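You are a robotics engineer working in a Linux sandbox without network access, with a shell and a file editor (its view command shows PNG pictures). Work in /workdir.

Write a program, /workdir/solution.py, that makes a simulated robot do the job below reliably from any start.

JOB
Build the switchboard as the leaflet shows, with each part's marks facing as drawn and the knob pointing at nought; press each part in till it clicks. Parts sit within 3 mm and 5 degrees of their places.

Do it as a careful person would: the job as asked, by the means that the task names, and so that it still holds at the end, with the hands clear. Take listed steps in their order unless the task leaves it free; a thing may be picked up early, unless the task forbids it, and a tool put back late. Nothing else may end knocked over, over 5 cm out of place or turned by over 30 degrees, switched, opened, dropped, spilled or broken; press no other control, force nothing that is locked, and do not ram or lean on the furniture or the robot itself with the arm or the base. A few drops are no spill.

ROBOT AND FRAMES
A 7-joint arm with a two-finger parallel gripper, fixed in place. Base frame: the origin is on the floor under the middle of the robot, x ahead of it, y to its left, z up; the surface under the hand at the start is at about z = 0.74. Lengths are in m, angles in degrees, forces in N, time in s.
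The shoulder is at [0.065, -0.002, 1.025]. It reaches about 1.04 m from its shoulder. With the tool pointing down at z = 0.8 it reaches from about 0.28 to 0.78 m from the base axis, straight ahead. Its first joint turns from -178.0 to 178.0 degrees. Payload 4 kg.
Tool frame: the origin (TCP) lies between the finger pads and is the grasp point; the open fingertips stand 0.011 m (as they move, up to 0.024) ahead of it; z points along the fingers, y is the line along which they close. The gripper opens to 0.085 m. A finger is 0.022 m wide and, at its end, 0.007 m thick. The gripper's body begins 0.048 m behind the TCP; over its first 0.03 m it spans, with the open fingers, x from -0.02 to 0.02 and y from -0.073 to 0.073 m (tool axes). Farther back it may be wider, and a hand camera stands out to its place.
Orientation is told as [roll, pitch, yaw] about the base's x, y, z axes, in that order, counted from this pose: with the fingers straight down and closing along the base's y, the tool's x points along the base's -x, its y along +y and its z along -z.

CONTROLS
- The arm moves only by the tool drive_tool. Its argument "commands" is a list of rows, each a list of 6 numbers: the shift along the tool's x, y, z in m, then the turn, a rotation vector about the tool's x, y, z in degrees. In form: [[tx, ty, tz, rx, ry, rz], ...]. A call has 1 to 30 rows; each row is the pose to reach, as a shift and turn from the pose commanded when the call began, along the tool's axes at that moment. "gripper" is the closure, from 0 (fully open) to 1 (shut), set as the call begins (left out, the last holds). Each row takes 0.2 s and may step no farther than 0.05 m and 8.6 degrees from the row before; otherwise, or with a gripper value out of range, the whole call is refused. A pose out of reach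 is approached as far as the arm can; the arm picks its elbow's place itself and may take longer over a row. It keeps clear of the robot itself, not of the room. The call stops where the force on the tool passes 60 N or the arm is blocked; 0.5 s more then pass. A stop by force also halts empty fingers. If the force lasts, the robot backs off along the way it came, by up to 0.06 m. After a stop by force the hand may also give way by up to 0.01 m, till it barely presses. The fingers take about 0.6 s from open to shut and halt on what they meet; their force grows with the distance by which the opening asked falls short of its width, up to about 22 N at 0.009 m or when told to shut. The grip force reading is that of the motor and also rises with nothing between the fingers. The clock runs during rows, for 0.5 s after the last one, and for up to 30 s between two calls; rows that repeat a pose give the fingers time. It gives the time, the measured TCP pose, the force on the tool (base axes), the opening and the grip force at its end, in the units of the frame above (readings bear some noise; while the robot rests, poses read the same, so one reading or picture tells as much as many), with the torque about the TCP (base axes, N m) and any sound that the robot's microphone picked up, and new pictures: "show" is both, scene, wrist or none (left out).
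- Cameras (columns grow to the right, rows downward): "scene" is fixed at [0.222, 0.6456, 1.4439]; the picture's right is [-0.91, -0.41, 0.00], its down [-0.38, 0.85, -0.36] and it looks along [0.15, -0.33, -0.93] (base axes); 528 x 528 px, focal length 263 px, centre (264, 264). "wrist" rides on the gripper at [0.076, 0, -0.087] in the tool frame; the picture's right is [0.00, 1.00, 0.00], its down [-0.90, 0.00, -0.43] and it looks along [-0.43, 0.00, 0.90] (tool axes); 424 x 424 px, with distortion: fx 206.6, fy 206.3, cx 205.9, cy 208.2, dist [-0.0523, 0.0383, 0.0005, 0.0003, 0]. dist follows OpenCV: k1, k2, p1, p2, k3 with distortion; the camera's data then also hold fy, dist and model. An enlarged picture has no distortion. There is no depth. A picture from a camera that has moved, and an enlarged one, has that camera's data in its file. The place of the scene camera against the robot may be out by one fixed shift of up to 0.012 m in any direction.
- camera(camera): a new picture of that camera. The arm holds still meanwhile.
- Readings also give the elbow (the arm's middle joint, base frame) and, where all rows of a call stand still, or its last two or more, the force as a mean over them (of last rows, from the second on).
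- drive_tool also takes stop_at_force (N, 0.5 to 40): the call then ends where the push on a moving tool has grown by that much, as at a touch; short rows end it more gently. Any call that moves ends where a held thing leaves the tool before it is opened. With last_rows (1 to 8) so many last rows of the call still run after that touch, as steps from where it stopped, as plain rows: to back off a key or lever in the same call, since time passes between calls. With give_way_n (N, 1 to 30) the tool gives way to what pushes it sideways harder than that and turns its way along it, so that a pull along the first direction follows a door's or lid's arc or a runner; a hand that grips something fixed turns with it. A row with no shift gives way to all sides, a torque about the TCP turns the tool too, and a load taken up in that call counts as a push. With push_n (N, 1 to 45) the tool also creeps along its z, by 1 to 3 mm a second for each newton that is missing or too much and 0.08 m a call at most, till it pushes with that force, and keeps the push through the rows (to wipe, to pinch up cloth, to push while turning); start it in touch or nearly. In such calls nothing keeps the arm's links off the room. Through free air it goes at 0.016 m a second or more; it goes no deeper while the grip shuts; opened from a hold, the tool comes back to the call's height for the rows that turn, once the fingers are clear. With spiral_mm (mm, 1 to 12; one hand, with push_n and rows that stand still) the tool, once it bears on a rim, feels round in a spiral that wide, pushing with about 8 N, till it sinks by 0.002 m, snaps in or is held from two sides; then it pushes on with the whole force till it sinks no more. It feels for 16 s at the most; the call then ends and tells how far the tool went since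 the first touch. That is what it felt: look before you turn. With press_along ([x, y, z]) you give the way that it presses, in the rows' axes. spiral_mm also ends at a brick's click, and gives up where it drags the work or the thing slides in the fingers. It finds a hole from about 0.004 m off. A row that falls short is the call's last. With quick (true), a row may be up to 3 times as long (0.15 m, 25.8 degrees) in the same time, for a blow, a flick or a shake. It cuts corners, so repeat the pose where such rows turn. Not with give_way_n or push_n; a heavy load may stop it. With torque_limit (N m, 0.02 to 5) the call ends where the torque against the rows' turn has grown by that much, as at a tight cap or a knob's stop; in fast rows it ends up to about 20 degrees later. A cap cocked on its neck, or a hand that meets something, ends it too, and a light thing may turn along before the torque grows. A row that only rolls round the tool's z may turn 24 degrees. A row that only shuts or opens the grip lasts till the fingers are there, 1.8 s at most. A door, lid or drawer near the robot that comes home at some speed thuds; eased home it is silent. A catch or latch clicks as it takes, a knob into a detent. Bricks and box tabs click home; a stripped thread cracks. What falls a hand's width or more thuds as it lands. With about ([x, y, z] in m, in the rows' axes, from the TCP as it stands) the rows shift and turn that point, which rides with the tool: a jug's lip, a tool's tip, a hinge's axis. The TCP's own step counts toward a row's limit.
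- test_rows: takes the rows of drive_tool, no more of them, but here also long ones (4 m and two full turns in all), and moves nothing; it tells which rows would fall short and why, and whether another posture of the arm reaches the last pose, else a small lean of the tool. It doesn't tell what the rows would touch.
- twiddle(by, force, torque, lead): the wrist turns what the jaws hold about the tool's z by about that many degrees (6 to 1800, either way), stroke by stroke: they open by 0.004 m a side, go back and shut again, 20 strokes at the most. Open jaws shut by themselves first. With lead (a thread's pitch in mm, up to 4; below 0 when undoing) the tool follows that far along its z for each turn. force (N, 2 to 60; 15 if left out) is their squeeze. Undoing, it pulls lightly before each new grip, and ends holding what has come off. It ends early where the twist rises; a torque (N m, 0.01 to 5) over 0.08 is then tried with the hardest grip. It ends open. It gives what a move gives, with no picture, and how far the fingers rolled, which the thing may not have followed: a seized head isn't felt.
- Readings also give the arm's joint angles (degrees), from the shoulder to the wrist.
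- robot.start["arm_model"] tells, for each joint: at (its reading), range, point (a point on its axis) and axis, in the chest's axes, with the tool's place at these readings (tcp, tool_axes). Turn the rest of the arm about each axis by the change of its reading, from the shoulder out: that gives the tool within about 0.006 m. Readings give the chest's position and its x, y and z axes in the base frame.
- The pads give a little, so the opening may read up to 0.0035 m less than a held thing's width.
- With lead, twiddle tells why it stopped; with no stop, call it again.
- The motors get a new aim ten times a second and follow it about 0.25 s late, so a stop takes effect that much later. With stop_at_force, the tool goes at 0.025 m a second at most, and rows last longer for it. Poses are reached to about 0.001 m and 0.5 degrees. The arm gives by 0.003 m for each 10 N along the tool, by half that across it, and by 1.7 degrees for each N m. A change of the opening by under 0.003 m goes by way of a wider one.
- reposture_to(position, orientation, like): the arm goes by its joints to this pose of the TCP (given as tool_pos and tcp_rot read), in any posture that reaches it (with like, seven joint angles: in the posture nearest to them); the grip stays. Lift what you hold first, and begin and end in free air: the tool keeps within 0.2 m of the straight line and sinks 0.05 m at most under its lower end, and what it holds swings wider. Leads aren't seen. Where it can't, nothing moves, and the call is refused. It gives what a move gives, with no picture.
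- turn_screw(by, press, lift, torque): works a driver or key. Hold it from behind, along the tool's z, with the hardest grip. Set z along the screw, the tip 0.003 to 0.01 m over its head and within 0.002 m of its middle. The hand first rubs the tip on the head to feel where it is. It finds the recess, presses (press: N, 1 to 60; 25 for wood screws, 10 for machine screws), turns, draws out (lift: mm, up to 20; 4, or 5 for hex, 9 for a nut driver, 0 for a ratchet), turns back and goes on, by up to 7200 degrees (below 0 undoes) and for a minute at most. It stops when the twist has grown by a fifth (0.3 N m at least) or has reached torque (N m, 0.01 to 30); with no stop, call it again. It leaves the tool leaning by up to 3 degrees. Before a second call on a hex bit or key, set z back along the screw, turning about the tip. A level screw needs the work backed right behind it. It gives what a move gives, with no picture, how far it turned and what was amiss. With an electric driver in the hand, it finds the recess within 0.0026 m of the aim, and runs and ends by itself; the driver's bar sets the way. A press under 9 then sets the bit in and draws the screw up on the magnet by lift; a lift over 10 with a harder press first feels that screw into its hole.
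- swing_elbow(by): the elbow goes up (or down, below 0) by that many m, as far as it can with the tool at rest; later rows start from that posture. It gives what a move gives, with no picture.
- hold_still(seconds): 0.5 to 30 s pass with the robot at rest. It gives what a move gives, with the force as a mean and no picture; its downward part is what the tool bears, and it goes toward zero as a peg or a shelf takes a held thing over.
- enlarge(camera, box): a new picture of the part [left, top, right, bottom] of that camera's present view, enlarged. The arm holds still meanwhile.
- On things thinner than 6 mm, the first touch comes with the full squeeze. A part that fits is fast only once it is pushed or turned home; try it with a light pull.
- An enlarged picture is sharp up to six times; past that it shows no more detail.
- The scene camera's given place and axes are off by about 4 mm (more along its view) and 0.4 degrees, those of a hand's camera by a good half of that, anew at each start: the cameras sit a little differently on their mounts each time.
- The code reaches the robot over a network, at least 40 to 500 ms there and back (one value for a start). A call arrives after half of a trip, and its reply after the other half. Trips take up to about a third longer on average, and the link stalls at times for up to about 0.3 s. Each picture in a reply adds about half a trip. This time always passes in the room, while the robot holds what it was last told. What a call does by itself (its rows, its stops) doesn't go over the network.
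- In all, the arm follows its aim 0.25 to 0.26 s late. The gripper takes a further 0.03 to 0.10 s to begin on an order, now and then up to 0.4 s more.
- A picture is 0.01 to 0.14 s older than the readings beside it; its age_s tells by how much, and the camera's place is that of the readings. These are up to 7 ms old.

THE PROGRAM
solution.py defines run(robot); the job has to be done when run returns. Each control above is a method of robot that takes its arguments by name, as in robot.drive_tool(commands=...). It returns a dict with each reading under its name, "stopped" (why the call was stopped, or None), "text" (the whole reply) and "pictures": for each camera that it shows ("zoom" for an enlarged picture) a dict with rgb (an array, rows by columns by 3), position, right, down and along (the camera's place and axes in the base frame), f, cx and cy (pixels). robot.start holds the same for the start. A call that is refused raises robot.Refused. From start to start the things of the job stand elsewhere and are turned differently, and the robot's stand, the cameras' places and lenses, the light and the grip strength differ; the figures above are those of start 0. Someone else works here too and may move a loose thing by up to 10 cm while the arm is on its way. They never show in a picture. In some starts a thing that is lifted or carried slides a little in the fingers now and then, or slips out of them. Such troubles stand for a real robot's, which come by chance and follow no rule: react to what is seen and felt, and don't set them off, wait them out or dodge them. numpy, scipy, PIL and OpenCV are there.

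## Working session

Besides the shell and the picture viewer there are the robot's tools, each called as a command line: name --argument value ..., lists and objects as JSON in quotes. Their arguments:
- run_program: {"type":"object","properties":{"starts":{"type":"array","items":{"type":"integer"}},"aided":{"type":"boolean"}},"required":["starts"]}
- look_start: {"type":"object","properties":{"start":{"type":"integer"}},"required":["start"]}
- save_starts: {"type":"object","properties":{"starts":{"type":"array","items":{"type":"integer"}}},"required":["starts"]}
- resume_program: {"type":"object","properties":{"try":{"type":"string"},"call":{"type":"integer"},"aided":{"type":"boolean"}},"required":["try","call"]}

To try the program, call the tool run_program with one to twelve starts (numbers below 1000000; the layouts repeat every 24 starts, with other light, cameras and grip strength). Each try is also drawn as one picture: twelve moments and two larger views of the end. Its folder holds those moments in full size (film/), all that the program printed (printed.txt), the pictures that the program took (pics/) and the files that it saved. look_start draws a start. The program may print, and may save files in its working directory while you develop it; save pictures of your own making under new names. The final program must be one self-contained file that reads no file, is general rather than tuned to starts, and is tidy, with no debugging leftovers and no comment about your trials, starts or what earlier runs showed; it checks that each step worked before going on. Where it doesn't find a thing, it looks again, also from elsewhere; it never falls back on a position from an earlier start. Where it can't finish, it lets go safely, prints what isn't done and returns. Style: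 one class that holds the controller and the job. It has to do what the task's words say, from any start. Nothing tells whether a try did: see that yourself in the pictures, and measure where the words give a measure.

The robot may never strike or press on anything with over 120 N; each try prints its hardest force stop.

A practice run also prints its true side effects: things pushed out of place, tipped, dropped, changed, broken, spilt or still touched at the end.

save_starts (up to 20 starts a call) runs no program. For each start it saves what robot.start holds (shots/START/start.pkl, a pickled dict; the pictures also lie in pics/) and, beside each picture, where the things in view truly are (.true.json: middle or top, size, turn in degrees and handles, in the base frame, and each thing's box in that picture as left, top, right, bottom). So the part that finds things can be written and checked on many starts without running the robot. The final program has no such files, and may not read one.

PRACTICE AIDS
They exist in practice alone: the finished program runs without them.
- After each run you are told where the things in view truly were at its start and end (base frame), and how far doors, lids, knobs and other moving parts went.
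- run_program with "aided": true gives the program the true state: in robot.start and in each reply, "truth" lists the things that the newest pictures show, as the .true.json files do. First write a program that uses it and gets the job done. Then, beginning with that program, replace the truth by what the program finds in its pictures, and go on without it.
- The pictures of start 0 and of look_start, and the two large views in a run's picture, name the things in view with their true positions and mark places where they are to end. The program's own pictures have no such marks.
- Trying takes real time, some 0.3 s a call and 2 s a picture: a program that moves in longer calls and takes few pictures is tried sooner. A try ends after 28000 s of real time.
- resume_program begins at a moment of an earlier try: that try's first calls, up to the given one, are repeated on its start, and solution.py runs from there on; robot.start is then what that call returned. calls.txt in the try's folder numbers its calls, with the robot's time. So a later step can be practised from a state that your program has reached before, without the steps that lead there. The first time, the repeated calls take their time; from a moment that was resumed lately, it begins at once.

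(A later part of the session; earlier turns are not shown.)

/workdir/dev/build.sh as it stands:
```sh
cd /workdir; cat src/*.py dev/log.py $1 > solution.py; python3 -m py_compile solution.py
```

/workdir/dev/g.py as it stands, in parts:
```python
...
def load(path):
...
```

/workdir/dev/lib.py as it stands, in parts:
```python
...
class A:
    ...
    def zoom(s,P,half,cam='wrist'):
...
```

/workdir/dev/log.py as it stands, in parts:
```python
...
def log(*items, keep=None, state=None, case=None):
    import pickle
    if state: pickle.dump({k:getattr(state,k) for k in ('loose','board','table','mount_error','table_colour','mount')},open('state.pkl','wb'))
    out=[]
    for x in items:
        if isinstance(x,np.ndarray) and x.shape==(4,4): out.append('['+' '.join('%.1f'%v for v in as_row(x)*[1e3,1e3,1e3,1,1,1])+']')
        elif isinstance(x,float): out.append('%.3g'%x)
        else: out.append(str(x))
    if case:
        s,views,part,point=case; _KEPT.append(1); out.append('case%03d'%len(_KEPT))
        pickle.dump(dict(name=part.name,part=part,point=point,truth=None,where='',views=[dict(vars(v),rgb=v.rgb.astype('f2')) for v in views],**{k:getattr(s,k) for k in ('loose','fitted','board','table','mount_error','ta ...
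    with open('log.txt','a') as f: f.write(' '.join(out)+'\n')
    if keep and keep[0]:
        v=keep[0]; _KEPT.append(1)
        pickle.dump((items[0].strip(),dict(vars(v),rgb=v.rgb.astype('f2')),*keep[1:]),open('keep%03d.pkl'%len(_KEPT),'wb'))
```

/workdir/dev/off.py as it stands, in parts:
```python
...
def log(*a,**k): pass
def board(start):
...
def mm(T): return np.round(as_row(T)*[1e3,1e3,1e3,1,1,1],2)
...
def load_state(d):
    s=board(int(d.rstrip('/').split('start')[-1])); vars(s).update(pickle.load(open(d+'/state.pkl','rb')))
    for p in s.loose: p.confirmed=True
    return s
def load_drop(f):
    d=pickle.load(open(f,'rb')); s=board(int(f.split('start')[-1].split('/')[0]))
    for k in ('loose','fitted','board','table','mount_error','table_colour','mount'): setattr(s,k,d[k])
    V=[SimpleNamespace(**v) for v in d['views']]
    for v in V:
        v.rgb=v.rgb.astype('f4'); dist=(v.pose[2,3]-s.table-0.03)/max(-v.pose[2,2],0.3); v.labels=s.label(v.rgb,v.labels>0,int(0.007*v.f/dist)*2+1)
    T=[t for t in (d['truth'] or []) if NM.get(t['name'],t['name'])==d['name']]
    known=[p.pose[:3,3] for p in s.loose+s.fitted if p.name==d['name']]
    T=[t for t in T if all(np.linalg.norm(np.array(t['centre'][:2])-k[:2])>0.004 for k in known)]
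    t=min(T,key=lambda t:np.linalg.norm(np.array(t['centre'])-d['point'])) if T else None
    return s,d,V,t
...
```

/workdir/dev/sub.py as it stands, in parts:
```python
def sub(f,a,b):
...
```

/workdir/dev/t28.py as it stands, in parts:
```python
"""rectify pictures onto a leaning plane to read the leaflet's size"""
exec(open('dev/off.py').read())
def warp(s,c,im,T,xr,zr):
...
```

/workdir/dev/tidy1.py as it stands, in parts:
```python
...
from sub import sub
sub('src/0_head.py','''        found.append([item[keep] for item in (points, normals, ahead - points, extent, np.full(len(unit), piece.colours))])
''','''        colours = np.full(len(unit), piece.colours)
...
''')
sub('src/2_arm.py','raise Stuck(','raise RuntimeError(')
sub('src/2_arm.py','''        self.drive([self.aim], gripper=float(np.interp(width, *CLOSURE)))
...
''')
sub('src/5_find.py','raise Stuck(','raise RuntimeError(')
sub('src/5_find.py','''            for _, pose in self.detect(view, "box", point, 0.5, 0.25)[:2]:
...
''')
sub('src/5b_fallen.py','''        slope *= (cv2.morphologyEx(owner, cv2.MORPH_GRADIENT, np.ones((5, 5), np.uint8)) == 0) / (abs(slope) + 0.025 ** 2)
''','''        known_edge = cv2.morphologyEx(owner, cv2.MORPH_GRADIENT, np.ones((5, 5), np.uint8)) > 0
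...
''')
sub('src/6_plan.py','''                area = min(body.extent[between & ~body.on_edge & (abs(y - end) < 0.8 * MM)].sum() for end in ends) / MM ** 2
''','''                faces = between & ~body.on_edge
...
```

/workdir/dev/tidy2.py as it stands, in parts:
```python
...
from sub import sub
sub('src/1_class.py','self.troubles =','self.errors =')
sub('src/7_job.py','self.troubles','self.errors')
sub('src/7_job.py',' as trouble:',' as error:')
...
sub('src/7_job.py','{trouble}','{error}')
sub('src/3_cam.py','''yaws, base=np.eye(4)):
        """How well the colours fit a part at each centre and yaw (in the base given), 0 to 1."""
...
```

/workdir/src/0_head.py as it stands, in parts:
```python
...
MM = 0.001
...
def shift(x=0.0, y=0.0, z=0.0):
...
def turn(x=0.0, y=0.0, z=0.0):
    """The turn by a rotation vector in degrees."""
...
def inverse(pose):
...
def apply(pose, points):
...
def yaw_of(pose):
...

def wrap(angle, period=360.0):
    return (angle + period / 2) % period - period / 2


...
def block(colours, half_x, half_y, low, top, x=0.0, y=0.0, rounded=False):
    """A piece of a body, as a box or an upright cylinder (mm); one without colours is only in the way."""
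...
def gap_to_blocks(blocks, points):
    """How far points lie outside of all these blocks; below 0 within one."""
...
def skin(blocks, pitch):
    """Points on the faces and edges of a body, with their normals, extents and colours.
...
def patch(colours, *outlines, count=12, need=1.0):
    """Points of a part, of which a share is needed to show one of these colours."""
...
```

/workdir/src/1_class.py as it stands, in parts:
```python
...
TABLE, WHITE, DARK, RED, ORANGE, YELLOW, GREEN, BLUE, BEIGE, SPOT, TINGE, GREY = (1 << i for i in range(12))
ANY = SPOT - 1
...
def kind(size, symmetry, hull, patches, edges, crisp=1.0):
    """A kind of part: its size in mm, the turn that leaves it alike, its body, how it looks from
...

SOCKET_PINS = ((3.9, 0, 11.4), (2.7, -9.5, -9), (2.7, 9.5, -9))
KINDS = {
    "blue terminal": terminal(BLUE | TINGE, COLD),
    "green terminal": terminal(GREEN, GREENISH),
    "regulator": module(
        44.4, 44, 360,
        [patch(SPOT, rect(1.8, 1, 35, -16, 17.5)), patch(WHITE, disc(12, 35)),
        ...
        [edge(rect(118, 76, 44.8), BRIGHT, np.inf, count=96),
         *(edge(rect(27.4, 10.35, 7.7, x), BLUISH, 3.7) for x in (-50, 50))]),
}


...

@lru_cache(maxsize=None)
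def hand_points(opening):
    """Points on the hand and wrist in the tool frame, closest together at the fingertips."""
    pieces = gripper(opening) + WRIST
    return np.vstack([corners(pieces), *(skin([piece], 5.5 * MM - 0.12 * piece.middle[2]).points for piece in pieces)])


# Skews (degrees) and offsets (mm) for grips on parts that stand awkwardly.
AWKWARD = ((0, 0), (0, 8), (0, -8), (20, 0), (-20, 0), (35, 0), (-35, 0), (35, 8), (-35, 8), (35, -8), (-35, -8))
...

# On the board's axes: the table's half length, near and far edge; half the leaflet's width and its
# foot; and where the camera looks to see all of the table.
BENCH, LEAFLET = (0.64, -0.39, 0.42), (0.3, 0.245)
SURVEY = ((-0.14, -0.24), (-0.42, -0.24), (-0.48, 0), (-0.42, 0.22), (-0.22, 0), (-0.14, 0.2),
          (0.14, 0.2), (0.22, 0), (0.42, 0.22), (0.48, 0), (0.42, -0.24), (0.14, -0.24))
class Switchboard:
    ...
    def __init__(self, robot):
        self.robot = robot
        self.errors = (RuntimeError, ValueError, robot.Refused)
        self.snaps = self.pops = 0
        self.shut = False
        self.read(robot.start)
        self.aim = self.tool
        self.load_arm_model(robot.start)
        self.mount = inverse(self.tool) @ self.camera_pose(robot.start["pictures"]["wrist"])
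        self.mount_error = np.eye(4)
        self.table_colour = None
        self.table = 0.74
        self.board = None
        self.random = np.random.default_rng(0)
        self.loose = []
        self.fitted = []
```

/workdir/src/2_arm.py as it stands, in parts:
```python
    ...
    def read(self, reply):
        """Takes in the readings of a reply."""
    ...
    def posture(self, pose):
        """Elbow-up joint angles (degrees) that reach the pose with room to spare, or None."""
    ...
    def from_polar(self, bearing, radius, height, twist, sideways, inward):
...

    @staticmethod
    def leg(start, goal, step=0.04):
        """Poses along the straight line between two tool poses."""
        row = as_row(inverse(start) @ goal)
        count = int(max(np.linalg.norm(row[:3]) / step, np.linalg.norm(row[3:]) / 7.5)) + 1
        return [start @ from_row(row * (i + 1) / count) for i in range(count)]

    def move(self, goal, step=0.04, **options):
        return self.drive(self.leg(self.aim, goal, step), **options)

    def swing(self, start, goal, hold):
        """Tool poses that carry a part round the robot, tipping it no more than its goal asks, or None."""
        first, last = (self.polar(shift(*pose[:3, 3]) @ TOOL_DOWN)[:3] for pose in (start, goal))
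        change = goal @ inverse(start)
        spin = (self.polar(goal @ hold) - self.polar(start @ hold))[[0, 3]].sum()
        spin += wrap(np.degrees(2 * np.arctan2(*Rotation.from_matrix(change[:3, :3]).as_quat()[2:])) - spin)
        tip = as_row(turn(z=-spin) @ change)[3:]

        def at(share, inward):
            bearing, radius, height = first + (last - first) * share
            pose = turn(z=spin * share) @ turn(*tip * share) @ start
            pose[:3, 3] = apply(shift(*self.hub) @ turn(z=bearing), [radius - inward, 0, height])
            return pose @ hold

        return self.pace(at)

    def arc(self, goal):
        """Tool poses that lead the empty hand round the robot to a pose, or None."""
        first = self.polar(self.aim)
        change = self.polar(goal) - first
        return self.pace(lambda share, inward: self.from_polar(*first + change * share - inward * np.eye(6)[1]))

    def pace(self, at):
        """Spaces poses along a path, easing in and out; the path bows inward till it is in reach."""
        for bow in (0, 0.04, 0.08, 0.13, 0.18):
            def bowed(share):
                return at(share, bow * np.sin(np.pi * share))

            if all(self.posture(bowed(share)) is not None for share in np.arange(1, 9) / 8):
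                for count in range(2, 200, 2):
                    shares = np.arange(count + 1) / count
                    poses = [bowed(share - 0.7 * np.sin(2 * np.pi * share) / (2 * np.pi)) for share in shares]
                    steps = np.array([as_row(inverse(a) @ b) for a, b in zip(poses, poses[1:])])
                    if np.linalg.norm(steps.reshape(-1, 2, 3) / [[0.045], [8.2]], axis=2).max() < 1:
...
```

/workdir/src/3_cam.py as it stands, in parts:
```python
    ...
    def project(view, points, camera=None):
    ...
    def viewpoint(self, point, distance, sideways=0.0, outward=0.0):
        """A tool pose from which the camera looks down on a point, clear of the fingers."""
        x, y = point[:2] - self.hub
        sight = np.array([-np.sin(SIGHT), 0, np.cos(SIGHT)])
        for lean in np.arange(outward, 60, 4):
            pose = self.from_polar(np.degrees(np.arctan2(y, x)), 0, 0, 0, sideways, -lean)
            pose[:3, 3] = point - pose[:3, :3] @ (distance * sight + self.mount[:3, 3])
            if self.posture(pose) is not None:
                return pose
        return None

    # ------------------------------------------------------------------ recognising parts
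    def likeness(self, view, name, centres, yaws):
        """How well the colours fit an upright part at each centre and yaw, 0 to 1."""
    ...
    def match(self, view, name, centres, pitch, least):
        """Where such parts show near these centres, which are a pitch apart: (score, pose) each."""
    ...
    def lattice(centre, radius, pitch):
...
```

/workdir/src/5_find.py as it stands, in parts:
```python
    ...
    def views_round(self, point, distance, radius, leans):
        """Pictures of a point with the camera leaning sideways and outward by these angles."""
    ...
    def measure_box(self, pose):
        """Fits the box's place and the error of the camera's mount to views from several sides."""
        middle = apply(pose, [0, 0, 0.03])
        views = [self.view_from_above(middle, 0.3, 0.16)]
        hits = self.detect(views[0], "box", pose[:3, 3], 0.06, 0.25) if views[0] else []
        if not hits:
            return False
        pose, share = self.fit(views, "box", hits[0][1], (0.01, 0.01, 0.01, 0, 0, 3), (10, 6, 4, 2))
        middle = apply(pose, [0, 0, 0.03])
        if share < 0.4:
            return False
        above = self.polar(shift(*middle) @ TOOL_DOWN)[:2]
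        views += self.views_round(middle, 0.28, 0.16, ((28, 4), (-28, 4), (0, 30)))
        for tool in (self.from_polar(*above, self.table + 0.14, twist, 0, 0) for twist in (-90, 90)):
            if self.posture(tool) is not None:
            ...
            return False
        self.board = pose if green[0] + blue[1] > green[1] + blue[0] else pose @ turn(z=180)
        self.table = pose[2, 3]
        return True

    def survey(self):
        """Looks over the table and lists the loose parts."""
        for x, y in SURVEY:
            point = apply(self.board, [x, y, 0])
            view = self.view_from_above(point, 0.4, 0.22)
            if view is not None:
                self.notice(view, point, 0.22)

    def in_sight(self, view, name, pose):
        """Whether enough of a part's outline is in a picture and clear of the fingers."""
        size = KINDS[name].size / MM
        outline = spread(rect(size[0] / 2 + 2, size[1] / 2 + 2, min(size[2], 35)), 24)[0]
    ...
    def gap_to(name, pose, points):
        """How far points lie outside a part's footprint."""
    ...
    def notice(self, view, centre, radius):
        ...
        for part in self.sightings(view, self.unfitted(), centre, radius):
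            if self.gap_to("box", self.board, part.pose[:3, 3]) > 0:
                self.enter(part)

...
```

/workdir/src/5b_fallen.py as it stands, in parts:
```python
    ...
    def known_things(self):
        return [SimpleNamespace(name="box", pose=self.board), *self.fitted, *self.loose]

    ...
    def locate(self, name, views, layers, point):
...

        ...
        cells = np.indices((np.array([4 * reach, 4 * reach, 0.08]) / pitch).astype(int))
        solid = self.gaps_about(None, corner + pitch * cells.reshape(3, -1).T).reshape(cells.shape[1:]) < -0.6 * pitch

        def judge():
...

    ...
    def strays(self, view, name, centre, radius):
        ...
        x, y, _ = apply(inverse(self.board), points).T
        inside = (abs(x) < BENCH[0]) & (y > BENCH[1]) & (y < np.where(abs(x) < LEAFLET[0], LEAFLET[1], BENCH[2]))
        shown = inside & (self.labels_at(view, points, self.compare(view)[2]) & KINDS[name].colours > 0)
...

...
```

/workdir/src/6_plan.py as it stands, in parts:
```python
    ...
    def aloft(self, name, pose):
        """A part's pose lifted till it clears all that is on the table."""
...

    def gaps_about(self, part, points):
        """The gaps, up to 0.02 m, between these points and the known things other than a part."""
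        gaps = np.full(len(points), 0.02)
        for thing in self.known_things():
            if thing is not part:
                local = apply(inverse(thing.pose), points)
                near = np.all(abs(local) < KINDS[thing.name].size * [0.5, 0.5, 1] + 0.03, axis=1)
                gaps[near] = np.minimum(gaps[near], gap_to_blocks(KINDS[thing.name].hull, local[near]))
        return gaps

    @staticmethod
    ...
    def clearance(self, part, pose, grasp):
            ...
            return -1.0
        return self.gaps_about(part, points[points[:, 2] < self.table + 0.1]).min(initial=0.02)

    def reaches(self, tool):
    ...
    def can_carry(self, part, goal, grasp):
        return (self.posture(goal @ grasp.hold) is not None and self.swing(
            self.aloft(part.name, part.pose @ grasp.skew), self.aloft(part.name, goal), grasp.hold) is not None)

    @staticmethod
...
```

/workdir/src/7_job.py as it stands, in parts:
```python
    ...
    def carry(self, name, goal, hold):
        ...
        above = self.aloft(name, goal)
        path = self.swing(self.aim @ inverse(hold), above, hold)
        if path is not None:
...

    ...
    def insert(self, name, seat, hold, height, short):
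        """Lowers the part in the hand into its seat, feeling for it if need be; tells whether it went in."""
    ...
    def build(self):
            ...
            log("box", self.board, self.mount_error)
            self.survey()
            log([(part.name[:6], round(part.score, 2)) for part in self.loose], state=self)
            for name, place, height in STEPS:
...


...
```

View /workdir/dev/a.png

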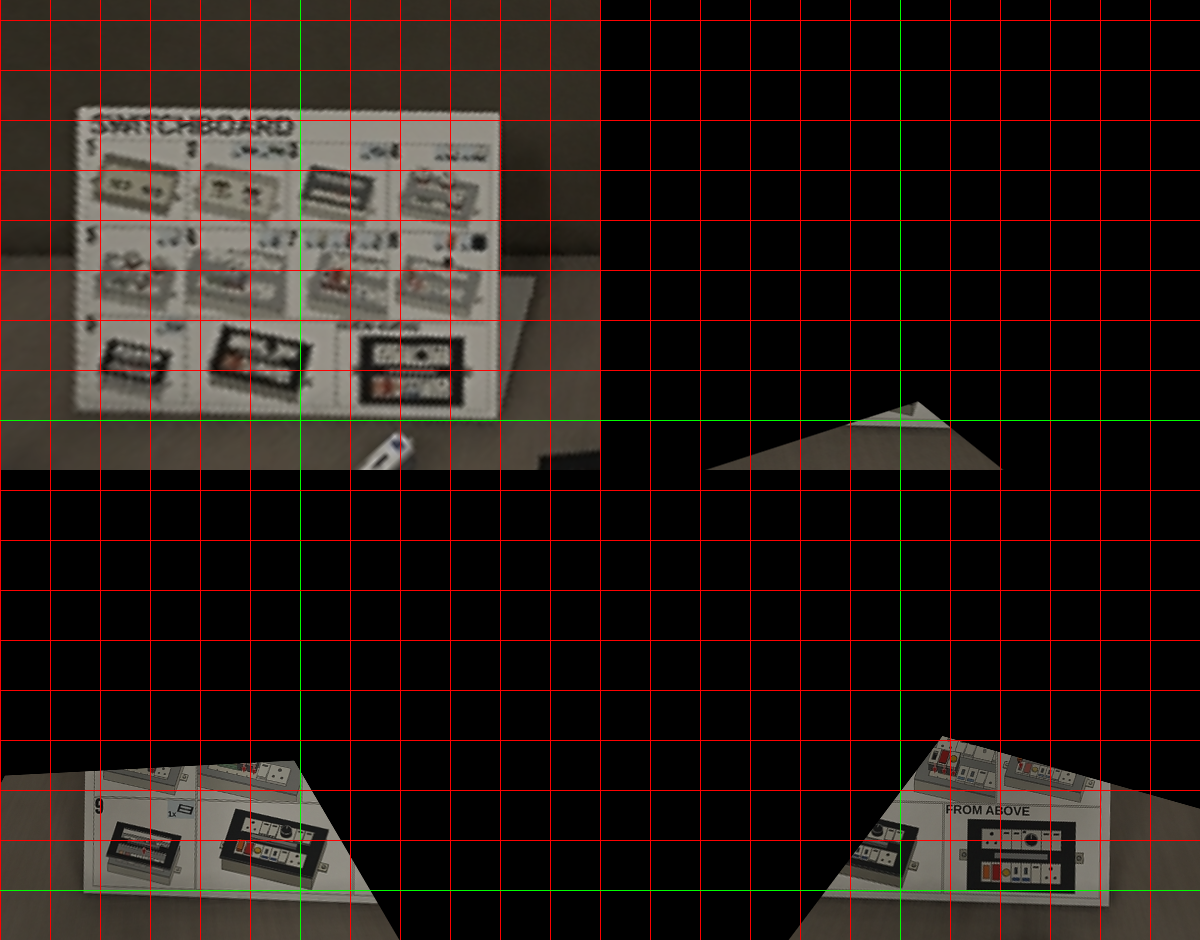

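```bash
cd /workdir; cp -r src dev/src_034; cat > dev/ed3.py <<'EOF'
import sys; sys.path.insert(0,'/workdir/dev')
from sub import sub
sub('src/1_class.py','''SOCKET_PINS = (''','''def leaflet():
    """An A3 sheet that leans back by 30 degrees, with the room under it as a flight of steps."""
    def line(start, end):
        return apply(shift(y=-0.1) @ turn(x=-30), MM * np.array([(x, 0, up) for x, up in (start, end)]))

    patches = []
    for colours, inward in ((WHITE | SPOT | BEIGE, 6), (ANY - WHITE - BEIGE, -6)):
        patches += [patch(colours, line((-200, inward), (200, inward)), count=31, need=0.8),
                    *(patch(colours, line((x, 15), (x, 110)), count=11, need=0.8) for x in (inward - 210, 210 - inward))]
    steps = [block(ANY | SPOT, 213, 103 - 4.6 * step, 16 * step, 16 * step + 16, 0, 4.6 * step) for step in range(16)]
    return kind((426, 206, 256), 360, steps, patches, [])


SOCKET_PINS = (''')
sub('src/1_class.py','''BLUISH, 3.7) for x in (-50, 50))]),
}''','''BLUISH, 3.7) for x in (-50, 50))]),
    "leaflet": leaflet(),
}''')
sub('src/1_class.py','''# On the board's axes: the table's half length, near and far edge; half the leaflet's width and its
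# foot; and where the camera looks to see all of the table.
BENCH, LEAFLET = (0.64, -0.39, 0.42), (0.3, 0.245)
''','''# On the board's axes: the table's half length, near and far edge, and where the camera looks to see
# all of the table.
BENCH = (0.64, -0.39, 0.42)
''')
sub('src/1_class.py','''        self.loose = []
''','''        self.scenery = []
        self.loose = []
''')
sub('src/0_head.py','''def wrap(angle, period=360.0):
    return (angle + period / 2) % period - period / 2
''','''def wrap(angle):
    return (angle + 180) % 360 - 180


def ease(share, depth):
    """A share of a way, held back at its beginning and end; at a depth of 1 it starts from rest."""
    return share - depth * np.sin(2 * np.pi * share) / (2 * np.pi)
''')
sub('src/2_arm.py','''    def swing(self, start, goal, hold):''','''    def swing(self, name, start, goal, hold, slack):''')
sub('src/2_arm.py','''            return pose @ hold

        return self.pace(at)
''','''            return pose @ hold

        return self.pace(at, np.vstack([hand_points(0.085), apply(inverse(hold), part_points(name))]), slack)
''')
sub('src/2_arm.py','''        return self.pace(lambda share, inward: self.from_polar(*first + change * share - inward * np.eye(6)[1]))

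    def pace(self, at):
        """Spaces poses along a path, easing in and out; the path bows inward till it is in reach."""
        for bow in (0, 0.04, 0.08, 0.13, 0.18):
            def bowed(share):
                return at(share, bow * np.sin(np.pi * share))

            if all(self.posture(bowed(share)) is not None for share in np.arange(1, 9) / 8):
                for count in range(2, 200, 2):
                    shares = np.arange(count + 1) / count
                    poses = [bowed(share - 0.7 * np.sin(2 * np.pi * share) / (2 * np.pi)) for share in shares]
''','''        return self.pace(lambda share, inward: self.from_polar(*first + change * share - inward * np.eye(6)[1]),
                         hand_points(0.085), 2 * MM)

    def pace(self, at, body, slack):
        """Spaces poses along a path, easing in and out, or gives None.

        The path bows inward till it is in reach and the body (points in the tool frame) comes no
        closer to the scenery, but for the slack, than it is at the path's ends.
        """
        for bow in (0, 0.04, 0.08, 0.13, 0.18, 0.24):
            def bowed(share):
                return at(ease(share, 4 * bow), bow * np.sin(np.pi * share))

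            if any(self.posture(bowed(share)) is None for share in np.arange(1, 9) / 8):
                continue
            gaps = [self.gaps_to(self.scenery, apply(bowed(share), body)).min() for share in np.arange(49) / 48]
            if min(gaps) > min(gaps[0], gaps[-1]) - slack:
                for count in range(2, 200, 2):
                    poses = [bowed(ease(share, 0.7 - 2 * bow)) for share in np.arange(count + 1) / count]
''')
sub('src/1_class.py','''# Skews (degrees) and offsets''','''@lru_cache(maxsize=None)
def part_points(name):
    """Points along the edges of a part."""
    body = skin(KINDS[name].hull, 12 * MM)
    return body.points[body.on_edge]


# Skews (degrees) and offsets''')
sub('src/3_cam.py','''            if self.posture(pose) is not None:
                return pose
        return None
''','''            gap = self.gaps_to(self.scenery, apply(pose, hand_points(0.085))).min()
            if gap > 15 * MM and self.posture(pose) is not None:
                return pose
        return None
''')
sub('src/5_find.py','''        self.table = pose[2, 3]
        return True
''','''        self.table = pose[2, 3]
        self.scenery.append(SimpleNamespace(name="box", pose=self.board))
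        return True

    def find_leaflet(self):
        """Looks behind the box, from one side after another, for the leaflet that the hand must keep clear of."""
        point, pitch = apply(self.board, [0, 0.3, 0]), 8 * MM
        for lean in ((0, 0), (20, 0), (-20, 0), (0, 35)):
            for view in self.views_round(point, 0.48, 0.4, [lean]):
                for score, pose in self.match(view, "leaflet", self.lattice(point, 0.24, pitch), pitch, 0.3):
                    log("leaflet", score, inverse(self.board) @ pose, keep=(view, "leaflet", pose))
                    self.scenery.append(SimpleNamespace(name="leaflet", pose=pose))
                    return
''')
sub('src/5_find.py','''            if self.gap_to("box", self.board, part.pose[:3, 3]) > 0:
''','''            if all(self.gap_to(thing.name, thing.pose, part.pose[:3, 3]) > 0 for thing in self.scenery):
''')
sub('src/5b_fallen.py','''[SimpleNamespace(name="box", pose=self.board), *self.fitted, *self.loose]''','''self.scenery + self.fitted + self.loose''')
sub('src/5b_fallen.py','''(y < np.where(abs(x) < LEAFLET[0], LEAFLET[1], BENCH[2]))''','''(y < BENCH[2])''')
sub('src/5b_fallen.py','''        solid = self.gaps_about(None, corner + pitch * cells.reshape(3, -1).T).reshape(cells.shape[1:]) < -0.6 * pitch
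''','''        gaps = self.gaps_to(self.known_things(), corner + pitch * cells.reshape(3, -1).T)
        solid = gaps.reshape(cells.shape[1:]) < -0.6 * pitch
''')
sub('src/6_plan.py','''    def gaps_about(self, part, points):
        """The gaps, up to 0.02 m, between these points and the known things other than a part."""
        gaps = np.full(len(points), 0.02)
        for thing in self.known_things():
            if thing is not part:
                local = apply(inverse(thing.pose), points)
                near = np.all(abs(local) < KINDS[thing.name].size * [0.5, 0.5, 1] + 0.03, axis=1)
                gaps[near] = np.minimum(gaps[near], gap_to_blocks(KINDS[thing.name].hull, local[near]))
        return gaps
''','''    @staticmethod
    def gaps_to(things, points):
        """The gaps, up to 0.02 m, between these points and the nearest of these things."""
        gaps = np.full(len(points), 0.02)
        for thing in things:
            local = apply(inverse(thing.pose), points)
            near = np.all(abs(local) < KINDS[thing.name].size * [0.5, 0.5, 1] + 0.03, axis=1)
            if near.any():
                gaps[near] = np.minimum(gaps[near], gap_to_blocks(KINDS[thing.name].hull, local[near]))
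        return gaps
''')
sub('src/6_plan.py','''        return self.gaps_about(part, points[points[:, 2] < self.table + 0.1]).min(initial=0.02)
''','''        others = [other for other in self.fitted + self.loose if other is not part]
        return min(self.gaps_to(others, points[points[:, 2] < self.table + 0.1]).min(initial=0.02),
                   self.gaps_to(self.scenery, points).min())
''')
sub('src/6_plan.py','''        return (self.posture(goal @ grasp.hold) is not None and self.swing(
            self.aloft(part.name, part.pose @ grasp.skew), self.aloft(part.name, goal), grasp.hold) is not None)
''','''        ends = (self.aloft(part.name, pose) for pose in (part.pose @ grasp.skew, goal))
        return (self.posture(goal @ grasp.hold) is not None
                and self.swing(part.name, *ends, grasp.hold, 2 * MM) is not None)
''')
sub('src/7_job.py','''self.swing(self.aim @ inverse(hold), above, hold)''','''self.swing(name, self.aim @ inverse(hold), above, hold, 8 * MM)''')
sub('src/7_job.py','''            self.survey()
''','''            self.find_leaflet()
            self.survey()
''')
sub('dev/log.py',"('loose','board',","('loose','scenery','board',")
sub('dev/log.py',"('loose','fitted',","('loose','scenery','fitted',")
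sub('dev/off.py','''    for p in s.loose: p.confirmed=True
''','''    if not s.scenery:
        s.scenery=[SimpleNamespace(name='box',pose=s.board)]
        try: s.scenery.append(SimpleNamespace(name='leaflet',pose=s.board@pickle.load(open('/workdir/dev/leaflets.pkl','rb'))[int(d.rstrip('/').split('start')[-1])%24]))
        except Exception: pass
''')
EOF
python3 dev/ed3.py; grep -n "gaps_about\|wrap(" src/*.py | cut -c1-150
cat > dev/t29.py <<'EOF'
"""leaflet pose per layout from the two survey views (each patch from the view that shows it best)"""
exec(open('dev/off.py').read())
from multiprocessing import Pool
def job(d):
    s=load_state(d); fs=sorted(glob.glob(d+'/pics/*zoom.png')); V=[]
    for x,y in (SURVEY[5],SURVEY[6]):
        P=apply(s.board,[x,y,0]); sc=s.scenery; s.scenery=[]; want=s.viewpoint(P,0.4)
        V+=[view(s,f) for f in fs[:30] if np.linalg.norm(np.array(json.load(open(f[:-4]+'.json'))['position'])-(want@s.mount)[:3,3])<0.004][:1]
    K=KINDS['leaflet']; P0=K.patches
    C=apply(s.board,s.lattice(np.array([0,0.37,0]),0.15,0.004)); Y=yaw_of(s.board)+np.arange(-10,10.1,1.0); S=1
    for p in P0:
        K.patches=[p]; S=S*np.max([s.likeness(v,'leaflet',C,Y) for v in V],axis=0)
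    K.patches=P0
    i,j=np.nonzero(S>0.97*S.max()); pose=shift(*C[i].mean(0))@turn(z=Y[j].mean()); ims=[]
    for v in V:
        im=np.clip(v.rgb*1.1,0,255).astype('u1').copy()
        for c,pts,_ in P0:
            for p in s.project(v,apply(pose,pts)): cv2.circle(im,tuple(np.clip(p,-999,999).round().astype(int).tolist()),2,(255,0,0) if c&WHITE else (0,255,0),-1)
        ims.append(im[:260])
    return int(d.split('start')[-1])%24,inverse(s.board)@pose,S.max(),ims
if __name__=='__main__':
    R=Pool(2).map(job,sorted(glob.glob('runs/029_*')+glob.glob('runs/032_*')),1)
    pickle.dump({r[0]:r[1] for r in R},open('dev/leaflets.pkl','wb'))
    for r in R: print(r[0],mm(r[1])[[0,1,5]].round(1),round(float(r[2]),2),end=' | ')
    ims=[cv2.resize(i,(200,123),interpolation=cv2.INTER_AREA) for r in R for i in r[3]]
    Image.fromarray(np.vstack([np.hstack(ims[i:i+8]) for i in range(0,48,8)])).save('dev/a.png')
EOF
time python3 dev/t29.py
```

```text
src/0_head.py:60:def wrap(angle):
src/2_arm.py:111:        spin += wrap(np.degrees(2 * np.arctan2(*Rotation.from_matrix(change[:3, :3]).as_quat()[2:])) - spin)
16 [ 30.8 374.   -2.1] 1.0 | 17 [2.000e-01 3.794e+02 2.000e-01] 1.0 | 18 [-3.000e-01  3.797e+02  4.000e-01] 1.0 | 19 [ 49.7 369.6   0.4] 1.0 | 20 [ 89.8 374.9  -2.8] 1.0 | 21 [ 66.7 335.6   0.7] 1.0 | 22 [-23.4 346.3   3.3] 1.0 | 23 [ 38.  381.7  -1.3] 1.0 | 0 [-75.4 363.1  -2.3] 1.0 | 1 [100.6 363.7  -2.6] 1.0 | 2 [ 1.770e+01  3.797e+02 -3.000e-01] 1.0 | 3 [  9.7 375.3  -2.8] 1.0 | 4 [ 53.8 360.   -1. ] 1.0 | 5 [ 53.5 324.   -1.8] 1.0 | 6 [ 44.8 351.2   1.2] 1.0 | 7 [-48.4 333.6   2.2] 1.0 | 8 [ 26.2 366.9   2.3] 1.0 | 9 [ 30.2 330.7   1.8] 1.0 | 10 [ -2.8 364.8  -1.9] 1.0 | 11 [-6.900e+00  3.745e+02  2.000e-01] 1.0 | 12 [  0.  379.1  -0.6] 1.0 | 13 [2.180e+01 3.798e+02 1.000e-01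] 1.0 | 14 [-62.3 354.6  -1.6] 1.0 | 15 [-17.5 355.5  -7.2] 1.0 | 
real	0m7.833s
user	0m13.009s
sys	0m1.089s
```

View /workdir/dev/a.png

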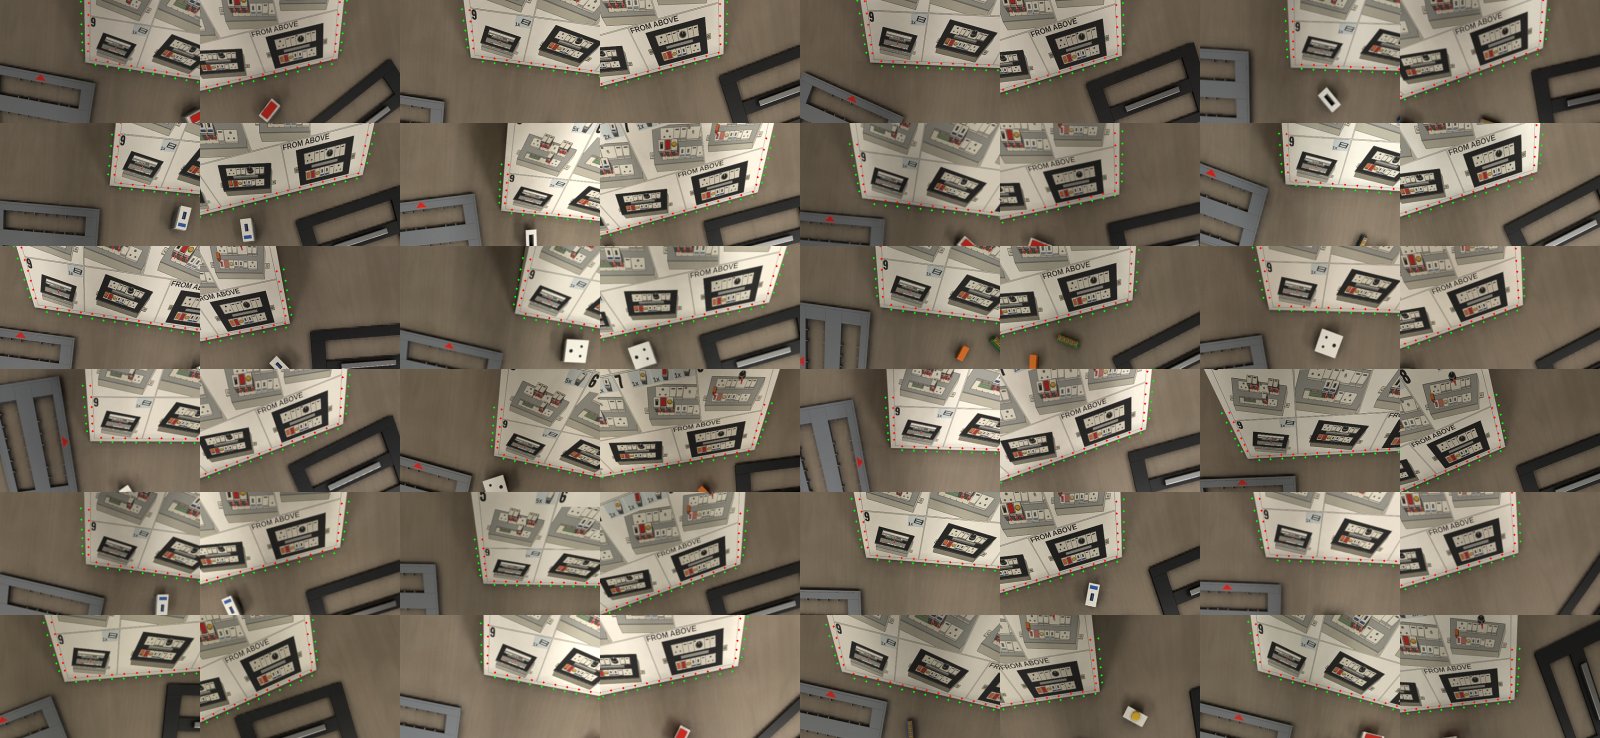

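```bash
cd /workdir; ls; ls src dev | head -150; wc -l src/*.py solution.py
```

```text
__pycache__
dev
pics
runs
shots
solution.py
src
start0
dev:
R.pkl
a.png
b.png
build.sh
cal.py
e1.py
e2.py
e3.py
e4.py
e_audit.py
e_drop.py
e_hand.py
e_inject.py
e_res.py
ed3.py
end033.png
end034.png
ev.py
ev2.py
final.sh
fl.py
g.py
geo.py
inject.json
leaflet.png
leaflets.pkl
lib.py
lint.py
located.pkl
log.py
ls.py
m0.png
m1.png
m10.npy
mm.py
mont.py
off.py
p.py
seq.py
sol_022.py
sol_023.py
sol_033.py
src_023
src_027
src_028
src_032
src_034
sub.py
summ.py
summ2.py
t.py
t10.py
t11.py
t12.py
t13.py
t14.py
t15.py
t16.py
t17.py
t18.py
t19.py
t2.py
t20.py
t21.py
t22.py
t23.py
t24.py
t25.py
t26.py
t27.py
t28.py
t29.py
t3.py
t4.py
t5.py
t6.py
t7.py
t8.py
t9.py
tidy1.py
tidy2.py
vc.py
vk.py
x.py

src:
0_head.py
1_class.py
2_arm.py
3_cam.py
4_fit.py
5_find.py
5b_fallen.py
6_plan.py
7_job.py
   155 src/0_head.py
   264 src/1_class.py
   188 src/2_arm.py
   146 src/3_cam.py
    73 src/4_fit.py
   156 src/5_find.py
   169 src/5b_fallen.py
   207 src/6_plan.py
   302 src/7_job.py
  1582 solution.py
  3242 total
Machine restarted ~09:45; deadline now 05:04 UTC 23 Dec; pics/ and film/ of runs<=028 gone
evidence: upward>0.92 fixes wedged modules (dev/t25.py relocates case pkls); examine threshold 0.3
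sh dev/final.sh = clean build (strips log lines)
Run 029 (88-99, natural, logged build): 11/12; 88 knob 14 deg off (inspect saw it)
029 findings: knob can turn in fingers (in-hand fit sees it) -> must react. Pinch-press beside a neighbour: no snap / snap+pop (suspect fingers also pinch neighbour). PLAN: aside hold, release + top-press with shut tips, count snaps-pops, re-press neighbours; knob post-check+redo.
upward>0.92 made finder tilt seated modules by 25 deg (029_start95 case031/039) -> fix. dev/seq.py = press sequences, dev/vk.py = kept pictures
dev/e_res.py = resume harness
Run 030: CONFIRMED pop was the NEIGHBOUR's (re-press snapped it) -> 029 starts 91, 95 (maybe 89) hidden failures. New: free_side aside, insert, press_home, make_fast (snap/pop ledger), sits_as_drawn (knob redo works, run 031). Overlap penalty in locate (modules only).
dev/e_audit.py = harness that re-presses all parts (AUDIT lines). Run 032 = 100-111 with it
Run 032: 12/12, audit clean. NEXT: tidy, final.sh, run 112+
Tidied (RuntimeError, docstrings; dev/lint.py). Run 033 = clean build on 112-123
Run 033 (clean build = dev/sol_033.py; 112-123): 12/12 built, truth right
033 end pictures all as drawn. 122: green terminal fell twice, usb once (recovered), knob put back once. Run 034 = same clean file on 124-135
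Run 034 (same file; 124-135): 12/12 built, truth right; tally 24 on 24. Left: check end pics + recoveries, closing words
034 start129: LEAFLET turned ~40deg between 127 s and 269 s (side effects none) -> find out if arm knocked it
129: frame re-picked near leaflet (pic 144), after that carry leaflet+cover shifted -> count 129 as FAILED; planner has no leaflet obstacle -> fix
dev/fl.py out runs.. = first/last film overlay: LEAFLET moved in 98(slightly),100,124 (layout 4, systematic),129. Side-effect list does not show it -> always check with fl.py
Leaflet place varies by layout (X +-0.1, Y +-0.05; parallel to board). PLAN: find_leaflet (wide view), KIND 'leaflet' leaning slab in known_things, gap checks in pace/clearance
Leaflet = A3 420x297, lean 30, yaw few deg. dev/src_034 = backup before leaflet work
```

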